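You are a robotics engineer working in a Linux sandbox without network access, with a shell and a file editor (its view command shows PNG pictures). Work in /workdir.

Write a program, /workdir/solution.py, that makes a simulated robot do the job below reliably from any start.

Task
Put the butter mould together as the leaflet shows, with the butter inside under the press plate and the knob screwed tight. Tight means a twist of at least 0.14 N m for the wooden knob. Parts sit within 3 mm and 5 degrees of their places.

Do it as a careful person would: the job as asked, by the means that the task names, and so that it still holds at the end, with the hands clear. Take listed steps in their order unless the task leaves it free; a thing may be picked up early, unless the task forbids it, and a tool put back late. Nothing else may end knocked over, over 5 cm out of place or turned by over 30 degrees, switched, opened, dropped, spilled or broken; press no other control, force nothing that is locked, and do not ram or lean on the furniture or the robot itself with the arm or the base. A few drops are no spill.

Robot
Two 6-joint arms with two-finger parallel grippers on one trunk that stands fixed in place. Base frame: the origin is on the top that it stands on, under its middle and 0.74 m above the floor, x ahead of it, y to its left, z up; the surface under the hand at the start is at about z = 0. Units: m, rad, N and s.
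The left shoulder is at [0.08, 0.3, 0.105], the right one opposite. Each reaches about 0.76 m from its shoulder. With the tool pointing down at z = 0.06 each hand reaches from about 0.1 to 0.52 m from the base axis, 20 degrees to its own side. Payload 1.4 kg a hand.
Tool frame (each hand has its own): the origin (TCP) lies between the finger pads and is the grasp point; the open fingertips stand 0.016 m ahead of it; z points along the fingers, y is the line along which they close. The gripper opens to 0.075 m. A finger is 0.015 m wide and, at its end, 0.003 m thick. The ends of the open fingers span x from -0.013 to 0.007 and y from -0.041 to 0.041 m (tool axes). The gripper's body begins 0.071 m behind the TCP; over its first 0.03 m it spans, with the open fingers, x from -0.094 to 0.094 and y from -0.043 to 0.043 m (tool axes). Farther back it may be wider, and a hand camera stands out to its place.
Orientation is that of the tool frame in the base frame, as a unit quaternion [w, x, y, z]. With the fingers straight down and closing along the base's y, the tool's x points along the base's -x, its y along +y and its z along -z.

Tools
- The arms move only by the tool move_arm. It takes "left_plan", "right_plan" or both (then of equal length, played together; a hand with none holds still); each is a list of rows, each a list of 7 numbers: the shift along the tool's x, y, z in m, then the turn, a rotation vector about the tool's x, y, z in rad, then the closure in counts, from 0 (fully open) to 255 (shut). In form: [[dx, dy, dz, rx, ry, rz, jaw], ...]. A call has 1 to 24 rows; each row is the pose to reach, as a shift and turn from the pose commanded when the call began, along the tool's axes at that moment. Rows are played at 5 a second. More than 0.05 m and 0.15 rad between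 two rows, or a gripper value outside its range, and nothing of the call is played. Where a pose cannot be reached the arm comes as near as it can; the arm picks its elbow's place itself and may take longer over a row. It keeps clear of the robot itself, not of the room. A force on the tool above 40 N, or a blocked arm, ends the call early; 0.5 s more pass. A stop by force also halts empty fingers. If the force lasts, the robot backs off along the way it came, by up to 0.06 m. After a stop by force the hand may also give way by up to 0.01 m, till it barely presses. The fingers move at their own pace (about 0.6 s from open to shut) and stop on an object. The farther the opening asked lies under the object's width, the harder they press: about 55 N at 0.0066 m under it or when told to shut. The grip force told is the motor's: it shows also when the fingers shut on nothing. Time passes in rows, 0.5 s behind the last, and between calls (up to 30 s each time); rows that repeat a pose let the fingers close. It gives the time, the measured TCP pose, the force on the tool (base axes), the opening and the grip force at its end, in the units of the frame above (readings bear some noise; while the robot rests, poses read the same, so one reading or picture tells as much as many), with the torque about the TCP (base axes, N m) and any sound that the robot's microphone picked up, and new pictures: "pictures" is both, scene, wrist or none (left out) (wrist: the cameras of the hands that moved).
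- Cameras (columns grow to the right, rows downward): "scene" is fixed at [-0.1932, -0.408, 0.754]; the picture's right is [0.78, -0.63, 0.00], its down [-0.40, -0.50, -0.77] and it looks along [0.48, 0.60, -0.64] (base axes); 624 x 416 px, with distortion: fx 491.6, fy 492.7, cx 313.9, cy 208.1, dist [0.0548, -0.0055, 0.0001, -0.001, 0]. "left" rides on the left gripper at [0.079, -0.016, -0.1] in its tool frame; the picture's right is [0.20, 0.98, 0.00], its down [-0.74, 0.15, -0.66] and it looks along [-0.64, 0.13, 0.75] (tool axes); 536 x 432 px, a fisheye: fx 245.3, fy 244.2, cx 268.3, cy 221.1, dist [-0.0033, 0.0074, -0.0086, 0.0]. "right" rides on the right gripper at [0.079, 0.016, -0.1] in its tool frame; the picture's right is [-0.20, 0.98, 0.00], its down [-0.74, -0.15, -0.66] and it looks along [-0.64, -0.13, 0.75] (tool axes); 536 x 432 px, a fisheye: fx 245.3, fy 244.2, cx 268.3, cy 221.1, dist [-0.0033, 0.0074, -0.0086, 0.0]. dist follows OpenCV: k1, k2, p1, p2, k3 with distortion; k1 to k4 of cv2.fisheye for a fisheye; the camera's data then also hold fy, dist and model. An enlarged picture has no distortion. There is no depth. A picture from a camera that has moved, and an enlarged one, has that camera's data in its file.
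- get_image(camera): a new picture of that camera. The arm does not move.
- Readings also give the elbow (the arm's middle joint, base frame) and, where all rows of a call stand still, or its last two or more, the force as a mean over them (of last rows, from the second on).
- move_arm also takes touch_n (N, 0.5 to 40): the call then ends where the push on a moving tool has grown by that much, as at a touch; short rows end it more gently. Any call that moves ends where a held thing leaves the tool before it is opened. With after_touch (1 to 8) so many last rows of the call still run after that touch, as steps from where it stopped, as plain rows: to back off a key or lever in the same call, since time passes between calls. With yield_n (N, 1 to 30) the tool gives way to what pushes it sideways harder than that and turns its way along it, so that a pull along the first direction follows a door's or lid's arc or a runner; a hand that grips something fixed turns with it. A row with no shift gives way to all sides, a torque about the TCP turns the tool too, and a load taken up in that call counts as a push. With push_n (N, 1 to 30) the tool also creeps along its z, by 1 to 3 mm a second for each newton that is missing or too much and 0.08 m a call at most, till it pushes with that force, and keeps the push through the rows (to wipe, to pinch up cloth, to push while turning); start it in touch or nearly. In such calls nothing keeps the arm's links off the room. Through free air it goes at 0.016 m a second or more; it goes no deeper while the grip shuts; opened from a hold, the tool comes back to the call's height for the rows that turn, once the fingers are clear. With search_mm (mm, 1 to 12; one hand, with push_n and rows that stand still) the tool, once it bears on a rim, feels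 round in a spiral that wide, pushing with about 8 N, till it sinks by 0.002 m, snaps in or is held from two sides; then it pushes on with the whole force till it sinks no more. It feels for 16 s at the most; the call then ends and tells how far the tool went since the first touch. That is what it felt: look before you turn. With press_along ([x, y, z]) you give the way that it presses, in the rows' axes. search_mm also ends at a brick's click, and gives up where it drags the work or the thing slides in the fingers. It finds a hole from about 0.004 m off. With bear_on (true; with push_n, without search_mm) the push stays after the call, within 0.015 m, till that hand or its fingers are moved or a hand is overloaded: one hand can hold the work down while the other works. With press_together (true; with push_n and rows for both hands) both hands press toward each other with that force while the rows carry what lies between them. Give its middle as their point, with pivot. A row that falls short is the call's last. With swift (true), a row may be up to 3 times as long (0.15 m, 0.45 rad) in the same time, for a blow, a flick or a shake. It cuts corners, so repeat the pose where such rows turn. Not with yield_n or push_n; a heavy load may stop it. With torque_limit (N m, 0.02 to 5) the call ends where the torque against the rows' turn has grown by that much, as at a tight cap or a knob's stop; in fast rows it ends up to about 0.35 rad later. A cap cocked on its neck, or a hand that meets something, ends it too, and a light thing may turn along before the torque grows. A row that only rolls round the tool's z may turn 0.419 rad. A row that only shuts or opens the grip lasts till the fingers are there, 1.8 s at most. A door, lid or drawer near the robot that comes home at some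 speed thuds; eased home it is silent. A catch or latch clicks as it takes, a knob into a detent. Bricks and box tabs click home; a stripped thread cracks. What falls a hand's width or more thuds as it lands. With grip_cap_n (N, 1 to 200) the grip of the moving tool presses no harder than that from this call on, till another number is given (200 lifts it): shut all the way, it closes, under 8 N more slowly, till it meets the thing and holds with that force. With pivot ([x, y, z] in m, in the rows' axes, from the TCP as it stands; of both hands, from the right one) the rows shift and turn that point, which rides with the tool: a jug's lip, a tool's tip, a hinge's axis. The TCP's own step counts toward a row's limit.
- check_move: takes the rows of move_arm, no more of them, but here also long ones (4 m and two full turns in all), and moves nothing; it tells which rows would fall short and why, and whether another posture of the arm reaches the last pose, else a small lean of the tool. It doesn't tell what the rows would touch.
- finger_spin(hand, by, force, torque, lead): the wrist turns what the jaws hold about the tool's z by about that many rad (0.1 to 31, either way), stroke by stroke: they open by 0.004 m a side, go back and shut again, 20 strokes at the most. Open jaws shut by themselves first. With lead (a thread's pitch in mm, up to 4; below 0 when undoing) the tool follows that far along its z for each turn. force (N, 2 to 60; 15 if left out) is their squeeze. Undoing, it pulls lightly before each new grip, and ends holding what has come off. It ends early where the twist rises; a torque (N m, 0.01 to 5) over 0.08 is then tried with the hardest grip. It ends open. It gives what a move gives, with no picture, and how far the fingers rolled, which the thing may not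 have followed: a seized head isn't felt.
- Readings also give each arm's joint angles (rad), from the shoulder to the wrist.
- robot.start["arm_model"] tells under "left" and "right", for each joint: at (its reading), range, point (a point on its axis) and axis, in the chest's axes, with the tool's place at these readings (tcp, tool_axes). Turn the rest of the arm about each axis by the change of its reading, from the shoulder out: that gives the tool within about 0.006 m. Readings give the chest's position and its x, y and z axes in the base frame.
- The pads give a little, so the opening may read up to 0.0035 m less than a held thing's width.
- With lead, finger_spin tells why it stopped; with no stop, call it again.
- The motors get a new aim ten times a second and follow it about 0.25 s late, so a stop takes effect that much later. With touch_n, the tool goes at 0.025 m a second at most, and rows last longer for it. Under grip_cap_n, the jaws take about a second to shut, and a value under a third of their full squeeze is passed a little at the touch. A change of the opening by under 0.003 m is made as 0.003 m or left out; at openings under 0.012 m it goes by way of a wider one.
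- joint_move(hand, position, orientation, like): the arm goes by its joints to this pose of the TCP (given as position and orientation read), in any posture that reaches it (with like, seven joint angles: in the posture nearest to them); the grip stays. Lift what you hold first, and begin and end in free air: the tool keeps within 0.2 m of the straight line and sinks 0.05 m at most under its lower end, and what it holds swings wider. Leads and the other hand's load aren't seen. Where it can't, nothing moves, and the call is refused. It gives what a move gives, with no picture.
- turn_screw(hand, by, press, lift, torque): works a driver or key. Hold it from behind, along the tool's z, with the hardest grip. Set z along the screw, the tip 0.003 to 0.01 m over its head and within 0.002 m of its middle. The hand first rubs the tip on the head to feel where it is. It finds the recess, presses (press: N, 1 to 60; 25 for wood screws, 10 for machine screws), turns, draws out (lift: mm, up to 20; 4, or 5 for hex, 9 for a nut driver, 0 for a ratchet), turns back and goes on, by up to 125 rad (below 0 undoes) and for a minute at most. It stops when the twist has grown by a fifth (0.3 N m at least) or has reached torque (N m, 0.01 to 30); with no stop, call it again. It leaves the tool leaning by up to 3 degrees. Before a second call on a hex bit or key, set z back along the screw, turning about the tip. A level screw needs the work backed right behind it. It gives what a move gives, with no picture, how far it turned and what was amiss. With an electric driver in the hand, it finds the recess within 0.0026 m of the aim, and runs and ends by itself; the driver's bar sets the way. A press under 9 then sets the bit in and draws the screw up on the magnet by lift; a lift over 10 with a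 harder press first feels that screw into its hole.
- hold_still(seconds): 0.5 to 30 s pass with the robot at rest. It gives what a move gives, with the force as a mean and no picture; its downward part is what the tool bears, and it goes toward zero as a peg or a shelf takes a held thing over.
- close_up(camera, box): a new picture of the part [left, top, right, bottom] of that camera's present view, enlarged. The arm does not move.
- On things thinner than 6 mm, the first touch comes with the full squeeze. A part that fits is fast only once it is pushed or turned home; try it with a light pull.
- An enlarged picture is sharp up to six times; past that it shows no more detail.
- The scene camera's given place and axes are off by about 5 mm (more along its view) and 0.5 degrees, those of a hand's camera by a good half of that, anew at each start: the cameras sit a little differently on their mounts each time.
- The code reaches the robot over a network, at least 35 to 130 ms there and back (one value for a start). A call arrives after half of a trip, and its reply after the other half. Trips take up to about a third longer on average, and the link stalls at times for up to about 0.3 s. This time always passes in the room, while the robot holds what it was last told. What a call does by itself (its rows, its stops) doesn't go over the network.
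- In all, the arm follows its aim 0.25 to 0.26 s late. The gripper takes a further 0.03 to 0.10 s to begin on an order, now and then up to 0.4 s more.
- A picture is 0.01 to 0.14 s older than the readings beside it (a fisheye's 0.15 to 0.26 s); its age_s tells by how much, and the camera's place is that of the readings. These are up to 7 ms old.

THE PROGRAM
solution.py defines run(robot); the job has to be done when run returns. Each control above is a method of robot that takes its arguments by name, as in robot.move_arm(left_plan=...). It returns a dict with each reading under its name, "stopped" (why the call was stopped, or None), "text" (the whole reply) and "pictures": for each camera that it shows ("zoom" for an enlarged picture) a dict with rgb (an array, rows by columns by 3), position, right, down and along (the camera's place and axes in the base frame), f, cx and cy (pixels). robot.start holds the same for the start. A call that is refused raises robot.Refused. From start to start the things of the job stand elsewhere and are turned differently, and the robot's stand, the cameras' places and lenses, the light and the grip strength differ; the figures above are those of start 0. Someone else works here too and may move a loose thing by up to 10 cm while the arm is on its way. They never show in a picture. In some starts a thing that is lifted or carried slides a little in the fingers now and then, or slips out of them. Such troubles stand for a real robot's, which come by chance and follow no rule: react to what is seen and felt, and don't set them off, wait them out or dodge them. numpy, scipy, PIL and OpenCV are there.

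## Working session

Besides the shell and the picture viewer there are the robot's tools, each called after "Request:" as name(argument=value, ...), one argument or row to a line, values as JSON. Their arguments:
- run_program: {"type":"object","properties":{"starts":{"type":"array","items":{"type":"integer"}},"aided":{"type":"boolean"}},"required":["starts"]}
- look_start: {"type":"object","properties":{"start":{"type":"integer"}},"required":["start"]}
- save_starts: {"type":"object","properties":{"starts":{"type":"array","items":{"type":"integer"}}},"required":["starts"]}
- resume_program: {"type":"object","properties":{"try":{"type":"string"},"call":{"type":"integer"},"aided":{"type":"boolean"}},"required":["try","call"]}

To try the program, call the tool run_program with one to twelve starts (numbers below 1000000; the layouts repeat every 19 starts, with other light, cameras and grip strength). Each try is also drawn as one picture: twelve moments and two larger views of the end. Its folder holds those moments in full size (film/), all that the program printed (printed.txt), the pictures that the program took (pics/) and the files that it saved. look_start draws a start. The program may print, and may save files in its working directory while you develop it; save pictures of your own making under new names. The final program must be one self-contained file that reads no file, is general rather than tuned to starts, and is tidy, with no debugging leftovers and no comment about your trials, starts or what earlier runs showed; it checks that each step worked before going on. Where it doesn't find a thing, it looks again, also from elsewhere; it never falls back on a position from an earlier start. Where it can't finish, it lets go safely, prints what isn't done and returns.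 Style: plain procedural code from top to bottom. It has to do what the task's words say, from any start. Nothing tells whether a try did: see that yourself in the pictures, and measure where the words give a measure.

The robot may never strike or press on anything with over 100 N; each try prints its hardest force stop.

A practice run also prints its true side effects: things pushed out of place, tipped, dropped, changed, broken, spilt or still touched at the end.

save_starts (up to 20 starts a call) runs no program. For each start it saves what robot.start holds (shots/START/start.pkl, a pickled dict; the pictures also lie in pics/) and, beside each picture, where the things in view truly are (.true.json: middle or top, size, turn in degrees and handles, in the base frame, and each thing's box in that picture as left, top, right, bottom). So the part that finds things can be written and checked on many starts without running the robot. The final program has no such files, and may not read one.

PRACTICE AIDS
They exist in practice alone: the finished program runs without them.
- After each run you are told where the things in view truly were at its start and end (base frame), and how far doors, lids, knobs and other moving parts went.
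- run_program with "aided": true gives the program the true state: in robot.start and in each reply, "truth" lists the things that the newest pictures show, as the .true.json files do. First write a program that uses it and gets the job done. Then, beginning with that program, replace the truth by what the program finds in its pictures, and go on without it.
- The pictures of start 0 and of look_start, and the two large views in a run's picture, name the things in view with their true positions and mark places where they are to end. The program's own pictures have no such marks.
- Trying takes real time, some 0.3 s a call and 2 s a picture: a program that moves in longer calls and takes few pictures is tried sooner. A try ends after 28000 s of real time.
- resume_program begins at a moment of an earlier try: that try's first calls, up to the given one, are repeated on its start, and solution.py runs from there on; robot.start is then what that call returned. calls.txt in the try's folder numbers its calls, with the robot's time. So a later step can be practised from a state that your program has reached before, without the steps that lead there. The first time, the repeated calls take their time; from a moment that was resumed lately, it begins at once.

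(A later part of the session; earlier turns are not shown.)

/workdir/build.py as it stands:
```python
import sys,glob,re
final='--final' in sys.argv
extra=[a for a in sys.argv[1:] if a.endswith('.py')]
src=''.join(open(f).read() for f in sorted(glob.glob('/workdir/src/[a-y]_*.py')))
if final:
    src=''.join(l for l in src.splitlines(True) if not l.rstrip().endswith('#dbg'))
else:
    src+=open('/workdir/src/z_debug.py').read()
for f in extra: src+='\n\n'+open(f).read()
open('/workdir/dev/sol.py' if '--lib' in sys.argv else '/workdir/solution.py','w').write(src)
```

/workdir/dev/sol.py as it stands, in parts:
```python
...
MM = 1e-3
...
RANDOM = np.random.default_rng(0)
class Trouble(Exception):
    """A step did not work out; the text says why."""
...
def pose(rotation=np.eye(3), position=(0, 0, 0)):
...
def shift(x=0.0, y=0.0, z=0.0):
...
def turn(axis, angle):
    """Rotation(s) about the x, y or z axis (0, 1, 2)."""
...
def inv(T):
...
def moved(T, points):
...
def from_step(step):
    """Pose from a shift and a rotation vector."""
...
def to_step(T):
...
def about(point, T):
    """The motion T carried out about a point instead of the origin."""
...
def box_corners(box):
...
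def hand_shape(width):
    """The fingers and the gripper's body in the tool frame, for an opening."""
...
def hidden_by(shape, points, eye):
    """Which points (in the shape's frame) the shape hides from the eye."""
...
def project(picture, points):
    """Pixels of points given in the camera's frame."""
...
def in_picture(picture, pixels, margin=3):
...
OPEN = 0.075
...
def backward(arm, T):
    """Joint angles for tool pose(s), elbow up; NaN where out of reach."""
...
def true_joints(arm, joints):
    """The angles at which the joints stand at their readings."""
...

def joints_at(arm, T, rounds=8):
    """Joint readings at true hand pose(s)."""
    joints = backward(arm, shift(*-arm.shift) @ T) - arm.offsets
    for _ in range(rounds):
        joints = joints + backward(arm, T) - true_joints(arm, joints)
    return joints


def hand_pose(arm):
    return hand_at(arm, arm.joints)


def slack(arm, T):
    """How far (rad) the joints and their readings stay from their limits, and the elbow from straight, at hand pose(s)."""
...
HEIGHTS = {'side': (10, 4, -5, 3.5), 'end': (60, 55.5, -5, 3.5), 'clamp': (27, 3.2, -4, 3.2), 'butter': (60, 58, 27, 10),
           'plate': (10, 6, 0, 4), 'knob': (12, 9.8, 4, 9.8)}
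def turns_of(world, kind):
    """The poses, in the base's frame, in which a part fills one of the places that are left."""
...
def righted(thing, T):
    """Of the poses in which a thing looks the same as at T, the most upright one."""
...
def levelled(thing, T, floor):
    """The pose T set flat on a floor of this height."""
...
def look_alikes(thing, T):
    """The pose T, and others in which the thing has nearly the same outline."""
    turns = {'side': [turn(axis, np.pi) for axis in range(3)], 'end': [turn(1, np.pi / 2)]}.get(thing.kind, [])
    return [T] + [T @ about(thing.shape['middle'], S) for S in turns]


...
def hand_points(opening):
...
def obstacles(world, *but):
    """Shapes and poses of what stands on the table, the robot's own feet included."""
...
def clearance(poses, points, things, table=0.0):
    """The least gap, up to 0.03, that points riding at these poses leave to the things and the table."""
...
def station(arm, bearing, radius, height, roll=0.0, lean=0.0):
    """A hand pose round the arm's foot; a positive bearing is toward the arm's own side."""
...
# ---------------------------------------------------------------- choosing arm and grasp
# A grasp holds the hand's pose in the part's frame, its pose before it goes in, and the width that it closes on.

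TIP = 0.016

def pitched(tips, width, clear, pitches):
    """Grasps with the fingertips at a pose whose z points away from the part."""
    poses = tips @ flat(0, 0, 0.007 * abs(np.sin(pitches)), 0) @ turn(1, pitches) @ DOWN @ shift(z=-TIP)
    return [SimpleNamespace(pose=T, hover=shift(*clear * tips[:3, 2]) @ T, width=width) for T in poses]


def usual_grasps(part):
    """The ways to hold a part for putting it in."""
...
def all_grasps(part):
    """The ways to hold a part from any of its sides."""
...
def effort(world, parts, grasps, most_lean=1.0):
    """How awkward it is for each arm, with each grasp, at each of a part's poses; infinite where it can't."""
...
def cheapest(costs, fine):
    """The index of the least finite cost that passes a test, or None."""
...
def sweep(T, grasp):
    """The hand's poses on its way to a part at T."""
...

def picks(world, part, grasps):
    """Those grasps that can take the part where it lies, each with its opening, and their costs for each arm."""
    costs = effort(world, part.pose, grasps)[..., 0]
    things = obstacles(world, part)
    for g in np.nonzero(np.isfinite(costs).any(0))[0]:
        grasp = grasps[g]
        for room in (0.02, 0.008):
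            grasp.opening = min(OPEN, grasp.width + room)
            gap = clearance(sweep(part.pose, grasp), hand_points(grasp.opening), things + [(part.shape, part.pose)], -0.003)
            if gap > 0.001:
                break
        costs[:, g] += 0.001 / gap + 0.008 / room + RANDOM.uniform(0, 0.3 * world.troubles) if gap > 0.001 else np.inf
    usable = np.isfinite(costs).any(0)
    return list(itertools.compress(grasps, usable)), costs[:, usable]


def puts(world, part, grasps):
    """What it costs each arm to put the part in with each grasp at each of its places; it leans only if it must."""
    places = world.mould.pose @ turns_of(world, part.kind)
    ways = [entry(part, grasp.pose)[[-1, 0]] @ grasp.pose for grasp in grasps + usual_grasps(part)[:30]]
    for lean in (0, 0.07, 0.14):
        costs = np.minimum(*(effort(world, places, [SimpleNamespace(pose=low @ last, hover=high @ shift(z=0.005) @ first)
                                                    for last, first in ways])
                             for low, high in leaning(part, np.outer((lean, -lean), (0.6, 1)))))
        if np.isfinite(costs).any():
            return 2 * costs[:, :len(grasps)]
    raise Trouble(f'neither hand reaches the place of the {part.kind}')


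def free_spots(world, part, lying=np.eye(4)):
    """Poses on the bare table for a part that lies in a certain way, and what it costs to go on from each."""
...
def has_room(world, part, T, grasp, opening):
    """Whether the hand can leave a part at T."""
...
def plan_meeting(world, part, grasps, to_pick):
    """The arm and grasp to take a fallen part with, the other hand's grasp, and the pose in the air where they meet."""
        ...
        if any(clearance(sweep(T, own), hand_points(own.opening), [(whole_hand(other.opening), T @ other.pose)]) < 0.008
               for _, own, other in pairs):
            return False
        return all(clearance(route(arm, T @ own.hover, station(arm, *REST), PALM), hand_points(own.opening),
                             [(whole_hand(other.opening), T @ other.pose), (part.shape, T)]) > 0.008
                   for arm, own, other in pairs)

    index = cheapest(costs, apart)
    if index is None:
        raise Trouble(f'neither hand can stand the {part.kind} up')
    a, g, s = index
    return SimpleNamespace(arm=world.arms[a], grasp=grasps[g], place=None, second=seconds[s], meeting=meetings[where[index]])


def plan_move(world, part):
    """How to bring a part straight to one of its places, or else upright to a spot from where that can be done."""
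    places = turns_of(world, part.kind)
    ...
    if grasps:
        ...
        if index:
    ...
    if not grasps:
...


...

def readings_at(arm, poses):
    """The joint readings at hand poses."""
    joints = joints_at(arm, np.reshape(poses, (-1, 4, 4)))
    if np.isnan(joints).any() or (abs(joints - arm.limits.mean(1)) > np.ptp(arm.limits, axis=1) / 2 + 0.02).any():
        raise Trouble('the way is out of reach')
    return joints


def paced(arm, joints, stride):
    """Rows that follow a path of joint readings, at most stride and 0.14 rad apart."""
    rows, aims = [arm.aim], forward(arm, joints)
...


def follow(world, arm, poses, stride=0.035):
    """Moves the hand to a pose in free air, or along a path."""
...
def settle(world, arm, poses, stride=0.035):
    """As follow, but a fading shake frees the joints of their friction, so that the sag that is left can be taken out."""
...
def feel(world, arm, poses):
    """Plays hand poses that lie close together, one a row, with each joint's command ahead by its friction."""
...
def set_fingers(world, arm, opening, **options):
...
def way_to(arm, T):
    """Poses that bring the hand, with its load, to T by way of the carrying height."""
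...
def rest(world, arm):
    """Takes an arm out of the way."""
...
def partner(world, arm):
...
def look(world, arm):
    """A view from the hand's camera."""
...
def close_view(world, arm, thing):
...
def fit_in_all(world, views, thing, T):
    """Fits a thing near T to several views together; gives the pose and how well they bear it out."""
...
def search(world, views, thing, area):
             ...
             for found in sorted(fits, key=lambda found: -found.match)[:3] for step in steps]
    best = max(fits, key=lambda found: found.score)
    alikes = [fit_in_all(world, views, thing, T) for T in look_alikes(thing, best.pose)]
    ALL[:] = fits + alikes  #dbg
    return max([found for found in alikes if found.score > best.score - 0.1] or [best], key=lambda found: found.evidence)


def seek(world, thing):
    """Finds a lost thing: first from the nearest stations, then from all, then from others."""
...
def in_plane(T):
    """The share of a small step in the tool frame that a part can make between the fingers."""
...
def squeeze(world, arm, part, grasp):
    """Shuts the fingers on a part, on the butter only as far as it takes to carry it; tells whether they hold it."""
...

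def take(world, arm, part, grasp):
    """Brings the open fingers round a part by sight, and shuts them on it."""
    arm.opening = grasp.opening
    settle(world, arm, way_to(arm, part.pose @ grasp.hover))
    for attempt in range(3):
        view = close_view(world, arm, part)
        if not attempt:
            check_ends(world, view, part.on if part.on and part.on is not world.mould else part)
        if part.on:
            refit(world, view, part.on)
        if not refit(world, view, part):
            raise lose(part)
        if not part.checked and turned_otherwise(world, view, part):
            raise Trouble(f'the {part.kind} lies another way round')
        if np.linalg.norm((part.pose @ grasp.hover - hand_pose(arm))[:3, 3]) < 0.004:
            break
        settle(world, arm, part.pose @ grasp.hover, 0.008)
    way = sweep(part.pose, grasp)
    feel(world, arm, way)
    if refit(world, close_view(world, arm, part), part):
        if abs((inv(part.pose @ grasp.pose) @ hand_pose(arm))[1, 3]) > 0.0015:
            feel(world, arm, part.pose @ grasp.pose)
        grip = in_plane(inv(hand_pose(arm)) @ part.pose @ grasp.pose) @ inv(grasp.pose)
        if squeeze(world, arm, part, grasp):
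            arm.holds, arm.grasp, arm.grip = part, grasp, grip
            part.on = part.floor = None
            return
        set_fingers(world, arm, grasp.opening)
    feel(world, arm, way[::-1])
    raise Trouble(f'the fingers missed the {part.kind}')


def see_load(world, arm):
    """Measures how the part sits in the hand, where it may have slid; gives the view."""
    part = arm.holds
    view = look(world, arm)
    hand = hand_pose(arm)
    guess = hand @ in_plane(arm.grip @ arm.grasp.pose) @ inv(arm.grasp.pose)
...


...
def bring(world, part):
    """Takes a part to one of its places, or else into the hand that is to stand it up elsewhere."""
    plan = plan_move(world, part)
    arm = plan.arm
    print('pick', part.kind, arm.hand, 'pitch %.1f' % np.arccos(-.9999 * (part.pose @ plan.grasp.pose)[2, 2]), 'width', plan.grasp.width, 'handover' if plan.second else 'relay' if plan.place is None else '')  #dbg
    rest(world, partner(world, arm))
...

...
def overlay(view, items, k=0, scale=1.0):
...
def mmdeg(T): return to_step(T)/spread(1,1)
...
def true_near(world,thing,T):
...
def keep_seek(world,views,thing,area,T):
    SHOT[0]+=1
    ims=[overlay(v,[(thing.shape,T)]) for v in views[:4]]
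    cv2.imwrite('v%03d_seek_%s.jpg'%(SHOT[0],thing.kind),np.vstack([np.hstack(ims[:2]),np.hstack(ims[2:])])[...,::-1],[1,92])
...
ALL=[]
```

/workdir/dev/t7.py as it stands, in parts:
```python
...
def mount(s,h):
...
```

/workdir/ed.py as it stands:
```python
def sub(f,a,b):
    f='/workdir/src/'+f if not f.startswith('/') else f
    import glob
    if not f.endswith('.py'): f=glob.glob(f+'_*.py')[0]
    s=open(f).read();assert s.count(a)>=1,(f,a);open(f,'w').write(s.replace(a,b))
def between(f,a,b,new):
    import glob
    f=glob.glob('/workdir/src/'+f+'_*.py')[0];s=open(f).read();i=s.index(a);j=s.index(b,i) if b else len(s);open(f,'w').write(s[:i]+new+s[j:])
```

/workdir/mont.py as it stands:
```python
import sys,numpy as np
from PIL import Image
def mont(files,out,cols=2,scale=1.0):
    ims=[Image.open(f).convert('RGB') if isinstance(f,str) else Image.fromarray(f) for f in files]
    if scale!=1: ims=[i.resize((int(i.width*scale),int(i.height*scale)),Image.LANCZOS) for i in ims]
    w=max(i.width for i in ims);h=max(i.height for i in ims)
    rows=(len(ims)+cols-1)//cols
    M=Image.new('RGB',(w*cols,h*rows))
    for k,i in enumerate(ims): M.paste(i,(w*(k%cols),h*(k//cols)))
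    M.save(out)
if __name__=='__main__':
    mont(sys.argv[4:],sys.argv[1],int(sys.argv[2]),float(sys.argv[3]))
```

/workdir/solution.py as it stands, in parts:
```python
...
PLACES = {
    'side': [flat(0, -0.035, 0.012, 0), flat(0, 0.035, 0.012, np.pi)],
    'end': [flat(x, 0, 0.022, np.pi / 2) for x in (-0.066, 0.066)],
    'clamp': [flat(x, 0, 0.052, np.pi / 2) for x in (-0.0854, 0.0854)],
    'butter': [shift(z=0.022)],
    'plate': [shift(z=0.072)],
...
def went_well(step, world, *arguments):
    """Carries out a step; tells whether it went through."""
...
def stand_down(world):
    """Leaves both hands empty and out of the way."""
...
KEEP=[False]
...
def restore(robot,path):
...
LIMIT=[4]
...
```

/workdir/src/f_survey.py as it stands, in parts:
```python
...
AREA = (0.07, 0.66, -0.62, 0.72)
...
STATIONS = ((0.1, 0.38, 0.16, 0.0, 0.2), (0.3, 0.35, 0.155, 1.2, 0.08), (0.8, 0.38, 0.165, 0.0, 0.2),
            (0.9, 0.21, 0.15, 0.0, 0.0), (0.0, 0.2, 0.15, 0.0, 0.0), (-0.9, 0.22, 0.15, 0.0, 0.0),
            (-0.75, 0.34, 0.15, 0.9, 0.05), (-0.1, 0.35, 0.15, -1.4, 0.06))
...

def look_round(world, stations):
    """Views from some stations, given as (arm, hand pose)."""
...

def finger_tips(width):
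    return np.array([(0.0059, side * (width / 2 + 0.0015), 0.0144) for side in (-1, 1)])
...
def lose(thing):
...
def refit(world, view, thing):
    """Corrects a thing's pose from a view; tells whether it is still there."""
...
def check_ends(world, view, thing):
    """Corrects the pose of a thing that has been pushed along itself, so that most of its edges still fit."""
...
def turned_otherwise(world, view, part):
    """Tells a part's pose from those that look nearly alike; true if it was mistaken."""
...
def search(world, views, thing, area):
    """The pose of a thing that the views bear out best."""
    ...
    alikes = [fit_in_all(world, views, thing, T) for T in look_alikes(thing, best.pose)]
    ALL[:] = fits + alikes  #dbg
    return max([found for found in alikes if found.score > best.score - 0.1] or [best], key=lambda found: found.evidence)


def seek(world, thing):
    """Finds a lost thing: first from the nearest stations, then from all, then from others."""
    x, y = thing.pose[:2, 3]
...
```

```bash
cd /workdir; python3 - <<'E'
from ed import *
between('c','def joints_at(','def hand_pose(','''def joints_at(arm, T, rounds=8):
    """Joint readings at true hand pose(s)."""
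    joints = rough = backward(arm, shift(*-arm.shift) @ T) - arm.offsets
    for _ in range(rounds):
        joints = np.clip(joints + np.nan_to_num(backward(arm, T) - true_joints(arm, joints)), rough - 0.05, rough + 0.05)
    return joints


''')
between('e','def readings_at(','def paced(','''def readings_at(arm, poses):
    """The joint readings at hand poses."""
    joints = joints_at(arm, np.reshape(poses, (-1, 4, 4)))
    allowed = np.clip(joints, *arm.limits.T)
    if not (abs(joints - allowed) < 0.08).all():
        raise Trouble('the way is out of reach')
    return allowed


''')
sub('d','''# A grasp holds the hand's pose in the part's frame, its pose before it goes in, and the width that it closes on.
''','''# A grasp holds the hand's pose in the part's frame, its pose before it goes in, and the width that it closes on.
# Its skew turns it against a part that leans awkwardly; the closing fingers then straighten that part.
''')
sub('d',"@ T, width=width) for T in poses]","@ T, width=width, skew=np.eye(4)) for T in poses]")
between('d','def picks(','def puts(','''def picks(world, part, grasps, skews):
    """Those grasps that can take the part where it lies, each with its skew and opening, and their costs for each arm."""
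    grasps = [SimpleNamespace(**vars(g) | {'skew': g.pose @ turn(0, angle) @ inv(g.pose)}) for g in grasps for angle in skews]
    costs = effort(world, part.pose, [SimpleNamespace(pose=g.skew @ g.pose, hover=g.skew @ g.hover) for g in grasps])[..., 0]
    things = obstacles(world, part) + [(part.shape, part.pose)]
    for g in np.nonzero(np.isfinite(costs).any(0))[0]:
        grasp = grasps[g]
        for room in (0.02, 0.008):
            grasp.opening = min(OPEN, grasp.width + room)
            gap = clearance(sweep(part.pose @ grasp.skew, grasp), hand_points(grasp.opening), things, -0.003)
            if gap > 0.001:
                break
        costs[:, g] += 0.001 / gap + 0.008 / room + RANDOM.uniform(0, 0.3 * world.troubles) if gap > 0.001 else np.inf
    usable = np.isfinite(costs).any(0)
    return list(itertools.compress(grasps, usable)), costs[:, usable]


''')
sub('d','''    if index is None:
        raise Trouble(f'neither hand can stand the {part.kind} up')
''','''    if index is None:
        return None
''')
between('d','def plan_move(',None,'''def plan_move(world, part, skews):
    """How to bring a part straight to one of its places, or else upright to a spot from where that can be done."""
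    places = turns_of(world, part.kind)
    grasps, to_pick = picks(world, part, usual_grasps(part), skews)
    if grasps:
        goals = world.mould.pose @ shift(z=max(HEIGHTS[part.kind][2], 0) * MM + 0.004) @ places
        index = cheapest(to_pick[..., None] + puts(world, part, grasps),
                         lambda _, g, k: has_room(world, part, goals[k], grasps[g], grasps[g].width + 0.004))
        if index:
            return SimpleNamespace(arm=world.arms[index[0]], grasp=grasps[index[1]], place=places[index[2]], second=None)
    if not grasps or part.pose[2, 2] < 0.9:
        grasps, to_pick = picks(world, part, all_grasps(part), skews)
    if not grasps:
        return None
    spots, onward = free_spots(world, part)
    costs = to_pick[..., None] + effort(world, spots, grasps) + onward
    costs[:, [clearance([grasp.pose], hand_points(grasp.opening), []) < 0.002 for grasp in grasps]] = np.inf
    index = cheapest(costs, lambda _, g, k: has_room(world, part, spots[k], grasps[g], grasps[g].opening))
    if index:
        return SimpleNamespace(arm=world.arms[index[0]], grasp=grasps[index[1]], place=None, second=None)
    return plan_meeting(world, part, grasps, to_pick)
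''')
sub('g','''    plan = plan_move(world, part)
    arm = plan.arm
''','''    plan = plan_move(world, part, [0]) or plan_move(world, part, [0.2, -0.2]) or plan_move(world, part, [0.4, -0.4])
    if not plan:
        part.lost = True
        raise Trouble(f'neither hand can get at the {part.kind}')
    arm = plan.arm
''')
between('g','def take(','def see_load(','''def take(world, arm, part, grasp):
    """Brings the open fingers round a part by sight, and shuts them on it."""
    arm.opening = grasp.opening
    hover, goal = grasp.skew @ grasp.hover, grasp.skew @ grasp.pose
    settle(world, arm, way_to(arm, part.pose @ hover))
    for attempt in range(3):
        view = close_view(world, arm, part)
        if not attempt:
            check_ends(world, view, part.on if part.on and part.on is not world.mould else part)
        if part.on:
            refit(world, view, part.on)
        if not refit(world, view, part):
            raise lose(part)
        if not part.checked and turned_otherwise(world, view, part):
            raise Trouble(f'the {part.kind} lies another way round')
        if np.linalg.norm((part.pose @ hover - hand_pose(arm))[:3, 3]) < 0.004:
            break
        settle(world, arm, part.pose @ hover, 0.008)
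    way = sweep(part.pose @ grasp.skew, grasp)
    feel(world, arm, way)
    if refit(world, close_view(world, arm, part), part):
        _, aside, ahead = (inv(hand_pose(arm)) @ part.pose @ goal)[:3, 3]
        print('  short', mmdeg(inv(hand_pose(arm)) @ part.pose @ goal), end='')  #dbg
        if abs(aside) > 0.0015 or ahead > 0.002:
            feel(world, arm, part.pose @ goal)
        print('  then', mmdeg(inv(hand_pose(arm)) @ part.pose @ goal), 'skew %.1f' % np.linalg.norm(to_step(grasp.skew)[3:]))  #dbg
        grip = in_plane(inv(hand_pose(arm)) @ part.pose @ grasp.pose) @ inv(grasp.pose)
        if squeeze(world, arm, part, grasp):
            arm.holds, arm.grasp, arm.grip = part, grasp, grip
            part.on = part.floor = None
            return
        set_fingers(world, arm, grasp.opening)
    feel(world, arm, way[::-1])
    raise lose(part)


''')
between('f','def seek(',None,'''def stations_near(world, thing):
    """Three stations with a near and clear view of a thing's place, each with the hand rolled another way."""
    points = moved(thing.pose, thing.shape['middle']) + box_corners((-20, 20, -20, 20, 0, 10))
    hand, stations = hand_shape(OPEN), []
    for roll in (-1.3, 0, 1.3):
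        options = []
        for arm, bearing, radius in itertools.product(world.arms, np.arange(-1, 1.2, 0.1), np.arange(0.2, 0.385, 0.03)):
            T = station(arm, bearing, radius, 0.15, roll, max(0, 3 * (radius - 0.3)))
            seen = moved(inv(T @ arm.mount), points)
            clear = in_picture(arm.lens, project(arm.lens, seen), 40) & ~hidden_by(hand, moved(inv(T), points), arm.mount[:3, 3])
            if slack(arm, T) > 0.03:
                options.append(((clear / np.linalg.norm(seen, axis=1)).sum() * RANDOM.uniform(0.8, 1), arm, T))
        stations.append(max(options, key=lambda option: option[0])[1:])
    return sorted(stations, key=lambda pair: pair[0].hand)


def search_near(world, thing, radius):
    """Looks for a thing round the place that it is thought to have, and then takes the best guess for its place."""
    x, y = thing.pose[:2, 3]
    views = look_round(world, stations_near(world, thing), thing if radius < 0.1 else None)
    return search(world, views, thing, (x - radius, x + radius, y - radius, y + radius))


def seek(world, thing):
    """Finds a lost thing: first near its last place, then all over the table; each find gets a closer look."""
    for attempt in range(3):
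        if attempt:
            turned_by = (attempt - 1) * np.array([0.25, -0.03, 0, -0.4, 0])
            stations = [(arm, station(arm, *(where + turned_by))) for arm in world.arms for where in STATIONS]
            thing.pose = search(world, look_round(world, stations), thing, AREA).pose
        else:
            thing.pose = search_near(world, thing, 0.2).pose
        found = search_near(world, thing, 0.06)
        T = found.pose
        if found.score > 0.38:
            lies_flat = abs(T[2, :3]).max() > 0.995 and moved(T, thing.shape['corners'])[:, 2].min() < 0.004
            thing.floor, thing.on, thing.lost, thing.checked = 0.0 if lies_flat else None, None, False, False
            T = levelled(thing, T, 0) if lies_flat else T
            thing.pose = T if thing is world.mould else righted(thing, T)
            return
    raise Trouble(f'the {thing.kind} is nowhere to be seen')
''')
between('f','def look_round(','def finger_tips(','''def look_round(world, stations, thing=None):
    """Views from some stations, given as (arm, hand pose); with an enlarged picture of a thing, if one is given."""
    views = []
    for arm, T in stations:
        if hasattr(arm, 'table') or views:
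            rest(world, partner(world, arm))
        follow(world, arm, way_to(arm, T))
        views.append(close_view(world, arm, thing) if thing else look(world, arm))
    return views


''')
sub('f','''    ALL[:] = fits + alikes  #dbg
    return max([found for found in alikes if found.score > best.score - 0.1] or [best], key=lambda found: found.evidence)
''','''    ALL[:] = fits + alikes  #dbg
    best = max([found for found in alikes if found.score > best.score - 0.1] or [best], key=lambda found: found.evidence)
    print('SEEK', thing.kind, len(views), '%.2f (%.2f %.2f)' % (best.score, best.match, best.weakest), best.pose[:3, 3] * 1e3, best.pose[2, :3], true_near(world, thing, best.pose))  #dbg
    keep_seek(world, views, thing, area, best.pose)  #dbg
    return best
''')
sub('z',"ims=[overlay(v,[(thing.shape,T)]) for v in views[:4]]","ims=[overlay(v,[(thing.shape,T)]) for v in views[:4]];ims+=[cv2.resize(overlay(views[1],[(thing.shape,T)],-1),(536,432))]*(len(ims)<4)")
E
sed -n '/^def look_round/,/^def finger_tips/p;/^def survey/,/calibrate(world/p' src/f_survey.py
```

```text
def look_round(world, stations, thing=None):
    """Views from some stations, given as (arm, hand pose); with an enlarged picture of a thing, if one is given."""
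    views = []
    for arm, T in stations:
        if hasattr(arm, 'table') or views:
            rest(world, partner(world, arm))
        follow(world, arm, way_to(arm, T))
        views.append(close_view(world, arm, thing) if thing else look(world, arm))
    return views


def finger_tips(width):
def survey(world):
    """Looks round with both hands, calibrates the arms and finds the things."""
    views = []
    for arm in world.arms:
        own = look_round(world, [(arm, station(arm, *where)) for where in STATIONS])
        rest(world, arm)
        arm.lens, arm.table, arm.tips = own[0]['pictures'][0], table_tint(own), find_finger_tips(arm, own)
        views += own
    kinds = ['base', 'sides', 'ends', 'butter', 'knob', 'plate']
    world.things = [make_thing(kind) for kind in kinds]
    calibrate(world, views, [s for thing in world.things for s in first_sightings(world, views, thing)])
```

```bash
cd /workdir; python3 - <<'E'
from ed import *
sub('f','''        if hasattr(arm, 'table') or views:
            rest(world, partner(world, arm))
''','''        rest(world, partner(world, arm))
''')
sub('f','''    """Looks for a thing round the place that it is thought to have, and then takes the best guess for its place."""''','''    """Looks for a thing within a radius of the place that it is thought to have."""''')
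E
cat > dev/x_resume.py <<'E'
@logged
def run(robot):
    KEEP[0]=True;LIMIT[0]=6
    world,=restore(robot,open('/workdir/dev/resume.txt').read().split()[0])
    for arm in world.arms:
        arm.force=robot.start[arm.hand+'_finger_force']
        if arm.holds and not hasattr(arm.grasp,'skew'): arm.grasp.skew=np.eye(4)
    n=int(open('/workdir/dev/resume.txt').read().split()[1]);left=lambda:sum(map(len,world.places.values()));goal=left()-n
    world.troubles=0
    while left()>max(goal,0) and world.troubles<6:
        went_well(next_step,world,next(k for k in PLACES if world.places[k]))
    stand_down(world)
    print('left',left(),'troubles',world.troubles,file=sys.__stdout__)
E
echo "032_start12/trouble55 1" > dev/resume.txt; python3 build.py dev/x_resume.py; python3 dev/lint.py solution.py
```

```text
dups ['x', 'run']
unused ['time', 'copy']
shadow joined_boxes {'filled', 'begin', 'run'}
shadow materials {'spread'}
shadow edge_marks {'keep', 'run'}
shadow fit {'spread', 'search'}
shadow outline_scores {'run'}
shadow find {'rest'}
unused local first_sightings ['x']
shadow longest_stroke {'run'}
shadow keep {'rest'}
shadow logged {'run'}
long [1357, 1403, 1436, 1531, 1559, 1642, 1689, 1711, 1887, 1912, 1925, 1937, 1940, 1943]
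```

Request:
resume_program(
  try="032_start12",
  call=55,
  aided=true,
)

```text
start 12: the program ran to its end; ended at 173 s after 29 calls; force stops 0; side effects: none; picture: runs/038_start12/film.png
truly, at the start (base frame, m): mould base middle [0.302, 0.15, 0.011], turned -17.0 degrees; mould side middle [0.209, 0.387, 0.045], turned 116.0 degrees; mould end middle [0.448, 0.383, 0.04], turned -124.0 degrees; mould clamp middle [0.238, -0.182, 0.02], turned -126.0 degrees; mould side middle [0.263, 0.413, 0.045], turned 116.0 degrees; mould end middle [0.415, 0.334, 0.04], turned -124.0 degrees; mould clamp middle [0.352, -0.345, 0.02], turned 33.0 degrees; butter block middle [0.437, -0.082, 0.029], turned -63.0 degrees; press plate middle [0.472, -0.365, 0.016], turned -133.0 degrees; wooden knob middle [0.296, -0.047, 0.019], turned -130.0 degrees; side holder middle [0.236, 0.4, 0.012], turned -64.0 degrees; butter dish middle [0.437, -0.082, 0.005], turned -63.0 degrees; end holder middle [0.431, 0.359, 0.012], turned -124.0 degrees
truly, at the end (base frame, m): mould base middle [0.302, 0.15, 0.011], turned -17.0 degrees; mould side middle [0.212, 0.389, 0.045], turned 115.0 degrees; mould end middle [0.448, 0.383, 0.04], turned -124.0 degrees; mould clamp middle [0.238, -0.182, 0.02], turned -126.0 degrees; mould side middle [0.312, 0.184, 0.047], turned 163.0 degrees; mould end middle [0.415, 0.334, 0.04], turned -124.0 degrees; mould clamp middle [0.352, -0.345, 0.02], turned 33.0 degrees; butter block middle [0.437, -0.082, 0.029], turned -63.0 degrees; press plate middle [0.472, -0.365, 0.016], turned -133.0 degrees; wooden knob middle [0.296, -0.047, 0.019], turned -130.0 degrees; side holder middle [0.239, 0.401, 0.012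], turned -65.0 degrees; end holder middle [0.431, 0.359, 0.012], turned -124.0 degrees
left 8 troubles 0
```

```bash
cd /workdir; cat $(ls -d runs/* | tail -1)/full.txt | cut -c1-200; echo "032_start18/trouble499 1" > dev/resume.txt
```

```text
pick side left pitch 0.4 width 0.014 
  refit side 0.61 0.53 341 [-0.2  1.7 -0.4  1.   0.1 -0. ]
  alike ['123', '55', '91', '88']
  refit side 0.59 0.45 322 [-0.7 -0.3 -0.4 -0.1 -0.1 -0.3]
  short [-0.6  2.2 -2.1 -0.3  0.   0.4]  then [ 0.9  0.5 -1.7 -0.2 -0.3 -0.3] skew 0.2
  width 0.0136 52.1
  load 0.53  [ 1.1  1.  -1.8 -0.   0.  -0.1] mould 0.73 0.60 off [-1.7 -0.8 25.1 -0.2  3.2 -0.1] [('true 21', 3)]
  load 0.51  [ 1.   1.  -1.9  0.1 -0.1 -0.1] mould 0.73 0.64 off [-3.8  1.3 19.2  0.1  4.  -0.2] [('true 14', 4)]
  load 0.44  [ 0.9  0.7 -3.   0.4 -0.7 -0. ] mould 0.73 0.64 off [-0.4  0.9 -0.1  0.4  0.7 -0.2] [('true 0', 0)]
TRIAL side True 1.2 [-0.4  0.9 -0.1  0.4  0.7 -0.2] [('true 0', 0)]
 mould 0.77 0.76
INSPECT side 0.60 299 0.2 [-0.3  0.2 -0.9 -0.1  0.6 -0.1] [('true 0', 0)]
  alike ['105', '84']
```

Request:
resume_program(
  try="032_start18",
  call=499,
  aided=true,
)

```text
start 18: the program ran to its end; ended at 1494 s after 244 calls; force stops 0; side effects: none; picture: runs/039_start18/film.png
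truly, at the start (base frame, m): mould base middle [0.221, 0.122, 0.011], turned 178.0 degrees; mould side middle [0.222, 0.458, 0.045], turned 83.0 degrees; mould end middle [0.443, 0.473, 0.04], turned -94.0 degrees; mould clamp middle [0.231, -0.015, 0.02], turned -89.0 degrees; mould side middle [0.282, 0.451, 0.045], turned 83.0 degrees; mould end middle [0.44, 0.413, 0.04], turned -94.0 degrees; mould clamp middle [0.515, -0.086, 0.02], turned -176.0 degrees; butter block middle [0.426, -0.033, 0.029], turned -86.0 degrees; press plate middle [0.267, -0.14, 0.016], turned -128.0 degrees; wooden knob middle [0.57, -0.161, 0.019], turned -100.0 degrees; side holder middle [0.252, 0.455, 0.012], turned -97.0 degrees; butter dish middle [0.426, -0.033, 0.005], turned -86.0 degrees; end holder middle [0.441, 0.443, 0.012], turned -94.0 degrees
truly, at the end (base frame, m): mould base middle [0.221, 0.122, 0.011], turned 178.0 degrees; mould side middle [0.221, 0.157, 0.047], turned 178.0 degrees; mould end middle [0.153, 0.124, 0.052], turned 178.0 degrees; mould clamp middle [0.135, 0.125, 0.072], turned -2.0 degrees; mould side middle [0.219, 0.087, 0.047], turned -2.0 degrees; mould end middle [0.286, 0.12, 0.052], turned 178.0 degrees; mould clamp middle [0.306, 0.119, 0.072], turned 178.0 degrees; press plate middle [0.219, 0.121, 0.088], turned -3.0 degrees; wooden knob middle [0.219, 0.121, 0.111], turned 177.0 degrees; side holder middle [0.252, 0.455, 0.012], turned -97.0 degrees; end holder middle [0.442, 0.443, 0.012], turned -94.0 degrees
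left 0 troubles 1
```

```bash
cd /workdir; cat $(ls -d runs/* | tail -1)/full.txt | cut -c1-200
```

```text
  search ['0.25', '0.17', '0.23', '0.22', '0.22', '0.25', '0.06', '0.05']
SEEK knob 3 0.25 (0.26 0.24) [503.7   0.6  32. ] [-0.5  0.8 -0.3] ('err', array([-7.6, -1.7,  6.1]), 'tilt', 67, 'vs 108')
  search ['0.27', '0.25', '0.26', '0.25', '0.25', '0.23', '0.03', '0.21']
SEEK knob 3 0.28 (0.30 0.27) [468.9  -3.1  22.2] [1.  0.3 0.1] ('err', array([-6.2,  2.3,  3.4]), 'tilt', 67, 'vs 86')
  search ['0.38', '0.20', '0.22', '0.29', '0.28', '0.28', '0.05', '0.29']
SEEK knob 16 0.37 (0.34 0.40) [474.5 -10.6   9. ] [-0.3  0.9  0.4] ('err', array([-3.2, -1.1, -3.7]), 'tilt', 67, 'vs 68')
  search ['0.19', '0.25', '0.15', '0.17', '0.22', '0.10', '0.05', '0.40']
SEEK knob 3 0.40 (0.45 0.35) [476.5 -12.1  11.8] [-0.3  0.9  0.4] ('err', array([-1.1, -2.5, -1.3]), 'tilt', 67, 'vs 68')
Trouble: neither hand can get at the knob.
CHECKPOINT trouble567 567
  search ['0.30', '0.29', '0.31', '0.32', '0.27', '0.28', '0.00', '0.40']
SEEK knob 3 0.39 (0.38 0.40) [472.2 -10.6  15.4] [0.9 0.  0.4] ('err', array([-5.6, -0.8,  2.7]), 'tilt', 67, 'vs 67')
  search ['-0.07', '0.09', '0.28', '0.28', '0.27', '0.31', '0.02', '0.46']
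SEEK knob 3 0.46 (0.48 0.43) [475.6  -7.7  12.2] [ 0.9 -0.   0.4] ('err', array([-2.4,  2. , -0.2]), 'tilt', 67, 'vs 66')
pick knob left pitch 0.1 width 0.026000000000000002 handover
  refit knob 0.62 0.50 189 [ 0.8  4.1 -0.2  0.1 -1.6 -0.7]
  alike ['70']
  refit knob 0.60 0.48 181 [-0.1 -0.1  1.9  0.1 -0.1 -0.3]
  short [ 1.8  3.   0.1 -0.6 -0.1  0.1]  then [ 1.4  1.5  0.3 -0.3 -0.   0.2] skew 0.0
  width 0.023 50.9
  load 0.26 SLID(0.16) [ 4.   1.5 -1.5  0.1 14.6  0.2]  refit knob 0.33 0.23 161 [-0.2  4.  -3.2 -2.5 -2.3  0.1]
  refit knob 0.34 0.25 168 [ 2.2  3.1 -1.5  0.2 -3.8  0.2]
  refit knob 0.49 0.38 163 [-0.1 -3.8  1.  -4.5 -2.1  0. ]
  refit knob 0.55 0.45 167 [ 0.1 -2.6 -1.1 -2.4 -0.7  0.7]
  short [ 2.6  1.1  3.1  1.5  2.5 -0.9]  then [2.8 0.5 3.4 0.6 0.5 0. ] skew 0.0
  width 0.0304 50.8
  load 0.56  [ 1.4 -0.   3.   0.2 -0.1 -0.1]
SET DOWN knob [ 208.2 -120.9    0. ] ('err', array([-2.8, -0.9,  0. ]), 'tilt', 0, 'vs 0')
pick knob left pitch 0.0 width 0.032 
  refit knob 0.58 0.38 184 [ 2.4 -1.4  5.3 -1.1  0.9 -0. ]
  alike ['61']
  refit knob 0.58 0.37 186 [-0.1 -0.1 -0.3  0.   0.  -0. ]
  refit knob 0.61 0.52 183 [-0.1 -1.4 -0.7 -0.1 -0.   0.3]
  short [-1.1  3.   0.3 -0.4  0.  -0.3]  then [ 0.7  0.5  0.1 -0.  -0.2  0. ] skew 0.0
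  width 0.0302 50.6
  load 0.60  [ 0.8  1.  -0.4  0.  -0.3  0. ] mould 0.62 0.51 off [ 0.5  0.8 21.   0.2 -0.9 -0.8] [('true 21', 0)]
  load 0.62  [ 0.8  1.  -0.5  0.  -0.3  0. ] mould 0.62 0.47 off [ 2.2 -0.2 15.6 -0.1 -0.   0.5] [('true 15', 1)]
  load 0.59  [ 0.7  1.  -0.4 -0.1  0.4  0. ] mould 0.59 0.44 off [-0.1 -0.1  7.1 -0.1 -0.2  0.1] [('true 7', 1)]
TRIAL knob True 7.1 [-0.1 -0.1  7.1 -0.1 -0.2  0.1] [('true 7', 1)]
 mould 0.54 0.45
INSPECT knob 0.58 186 8.5 [ 0.2  0.2  8.3  0.1 -0.7 -0.1] [('true 8', 0)]
stroke left 25 0.0
 mould 0.57 0.43
INSPECT knob 0.61 187 8.4 [ 0.2 -0.   8.2  0.2 -0.8 -0.1] [('true 8', 0)]
  turned 24 0 7.6 [0.0, 0.08, 0.03]
  turned 24 0 6.9 [0.0, 0.18, 0.06]
  turned 24 0 6.3 [0.03, 0.12, 0.04]
  turned 24 0 5.7 [-0.03, 0.14, 0.06]
  turned 24 0 5.1 [-0.04, 0.13, 0.02]
  turned 24 0 4.5 [0.04, 0.17, 0.04]
  turned 24 0 3.8 [-0.03, 0.19, 0.05]
  turned 24 0 3.2 [-0.04, 0.07, 0.07]
  turned 24 0 2.6 [-0.01, 0.25, -0.01]
  turned 24 0 2.0 [-0.03, 0.23, 0.04]
  turned 24 0 1.4 [-0.05, 0.14, 0.03]
  turned 24 0 0.7 [-0.01, 0.18, 0.06]
   [call 733 move_arm: stopped in row 5 (left hand): the torque grew by the amount asked; the commanded pose is now the measured one | []]
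  turned 4 1 0.6 [0.0, 0.01, 0.01]
   [call 737 move_arm: stopped in row 3 (left hand): the torque grew by the amount asked; the commanded pose is now the measured one | []]
  turned 0 2 0.6 [0.03, 0.04, -0.02]
 mould 0.55 0.49
INSPECT knob 0.58 184 0.9 [  -1.3    1.3    0.9    0.3    0.1 -111.2] [('true 0', 0)]
```

```bash
cd /workdir; cat dev/t_seek.py; ls runs/039_start18/*seek*; cat > /tmp/m.sh <<'E'
cd /workdir; python3 mont.py pics/a.jpg 2 0.75 $(ls runs/039_start18/v*seek*.jpg | head -4)
E
bash /tmp/m.sh
```

```text
from lay import *
import glob,sol,io,contextlib
np.set_printoptions(precision=2)
out=[]
for f in sorted(sum([glob.glob('../runs/%s*/k*seek*'%p) for p in sys.argv[2].split(',')],[]))[int(sys.argv[1])::2]:
    world,views,thing,area,T0,alltr=pickle.load(open(f,'rb'))
    if thing.kind=='butter': thing.shape=SHAPES['butter']
    L=[t for tr in alltr[-4:] for t in tr if thing.kind in t['name'] and 'holder' not in t['name'] and 'dish' not in t['name']]
    t0=time.time()
    with contextlib.redirect_stdout(io.StringIO()): r=search(world,views,thing,area)
    def err(T): return min([np.linalg.norm(moved(T,thing.shape['middle'])-t['centre'])*1e3 for t in L]+[999])
    good=[a for a in sol.ALL if err(a.pose)<8];bad=[a for a in sol.ALL if err(a.pose)>14]
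    b=max(bad,key=lambda a:a.score) if bad else None
    print(f[8:-9],thing.kind,len(views),'old %.0f new %.0f'%(err(T0),err(r.pose)),'score %.2f m %.2f w %.2f s %.0f'%(r.score,r.match,r.weakest,r.sunk*1e3),'| ngood',len(good),'bad','%.2f m %.2f w %.2f e %.0f'%(b.score,b.match,b.weakest,err(b.pose)) if b else '','%.0fs'%(time.time()-t0),[int(a.evidence) for a in sol.ALL[-len(look_alikes(thing,T0)):]] if thing.kind in('side','end') else '',flush=True)
runs/039_start18/k001_seek.pkl
runs/039_start18/k002_seek.pkl
runs/039_start18/k003_seek.pkl
runs/039_start18/k004_seek.pkl
runs/039_start18/k005_seek.pkl
runs/039_start18/k006_seek.pkl
runs/039_start18/v001_seek_knob.jpg
runs/039_start18/v002_seek_knob.jpg
runs/039_start18/v003_seek_knob.jpg
runs/039_start18/v004_seek_knob.jpg
runs/039_start18/v005_seek_knob.jpg
runs/039_start18/v006_seek_knob.jpg
```

View /workdir/pics/a.jpg

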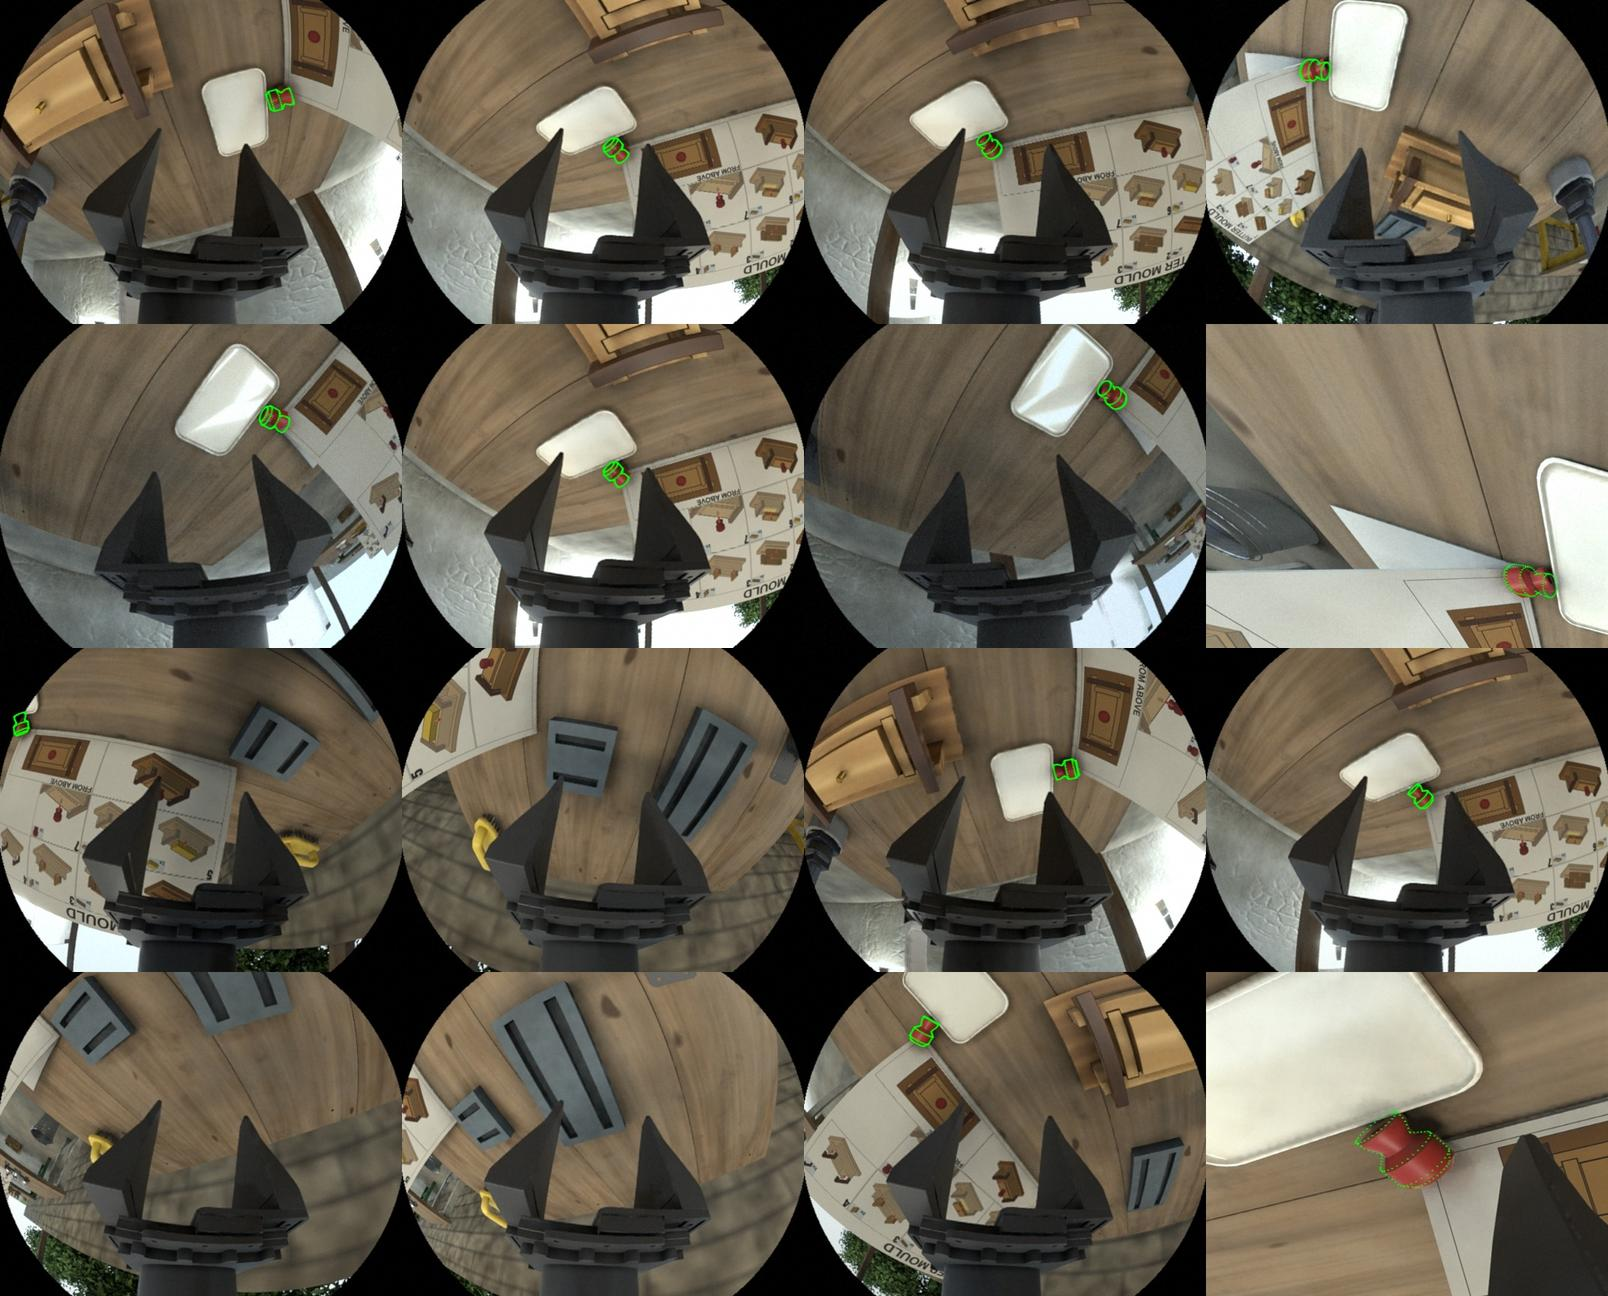

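```bash
cd /workdir; python3 - <<'E'
from ed import *
sub('f','''    best = max(fits, key=lambda found: found.score)
    alikes =''','''    best = max(fits, key=lambda found: found.score)
    size = np.linalg.norm(thing.shape['corners'] - thing.shape['middle'], axis=1).max()
    for reach in np.linspace(0.025, 0.004, 16 if best.score > 0.45 else 40):
        step = from_step(RANDOM.normal(size=6) * np.repeat([0.003, reach / size], 3))
        tried = RANDOM.choice(look_alikes(thing, best.pose)) @ about(thing.shape['middle'], step)
        best = max(best, fit_in_all(world, views, thing, tried), key=lambda found: found.score)
    alikes =''')
sub('d',"""    turns = {'side': [turn(axis, np.pi) for axis in range(3)], 'end': [turn(1, np.pi / 2)]}.get(thing.kind, [])
    return [T] + [T @ about(thing.shape['middle'], S) for S in turns]
""","""    turns = {'side': [turn(axis, np.pi) for axis in range(3)], 'end': [turn(1, np.pi / 2)], 'knob': [turn(0, np.pi)]}
    return [T] + [T @ about(thing.shape['middle'], S) for S in turns.get(thing.kind, [])]
""")
E
python3 build.py --lib; cd dev; sed -i "s/alltr\[-4:\]/alltr[-8:]/" t_seek.py; (python3 t_seek.py 0 039,032_start16,032_start17 > /tmp/s0.txt 2>&1 &) ; timeout 560 python3 t_seek.py 1 039,032_start16,032_start17 > /tmp/s1.txt 2>&1; sleep 5; sort /tmp/s0.txt /tmp/s1.txt
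```

```text
                                                                                                                                                 ~~~~~~~~~^^^^^^^^^^^^^^^^^^^^^^^^^
                                                                                                                                                 ~~~~~~~~~^^^^^^^^^^^^^^^^^^^^^^^^^
                                                      ~~~~~~^^^^^^^^^^^^^^^^^^^^^^^^
                                                      ~~~~~~^^^^^^^^^^^^^^^^^^^^^^^^
                  ^^^^^^^^^^^^^^^^^
                  ^^^^^^^^^^^^^^^^^
    L=[t for t in world.robot.truth if k in t['name'] and 'holder' not in t['name'] and 'dish' not in t['name']]
    L=[t for t in world.robot.truth if k in t['name'] and 'holder' not in t['name'] and 'dish' not in t['name']]
    print('SEEK', thing.kind, len(views), '%.2f (%.2f %.2f)' % (best.score, best.match, best.weakest), best.pose[:3, 3] * 1e3, best.pose[2, :3], true_near(world, thing, best.pose))  #dbg
    print('SEEK', thing.kind, len(views), '%.2f (%.2f %.2f)' % (best.score, best.match, best.weakest), best.pose[:3, 3] * 1e3, best.pose[2, :3], true_near(world, thing, best.pose))  #dbg
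    with contextlib.redirect_stdout(io.StringIO()): r=search(world,views,thing,area)
    with contextlib.redirect_stdout(io.StringIO()): r=search(world,views,thing,area)
  File "/workdir/dev/sol.py", line 1441, in search
  File "/workdir/dev/sol.py", line 1441, in search
  File "/workdir/dev/sol.py", line 1940, in true_near
  File "/workdir/dev/sol.py", line 1940, in true_near
  File "/workdir/dev/t_seek.py", line 10, in <module>
  File "/workdir/dev/t_seek.py", line 10, in <module>
AttributeError: 'NoneType' object has no attribute 'truth'
AttributeError: 'NoneType' object has no attribute 'truth'
Traceback (most recent call last):
Traceback (most recent call last):
```

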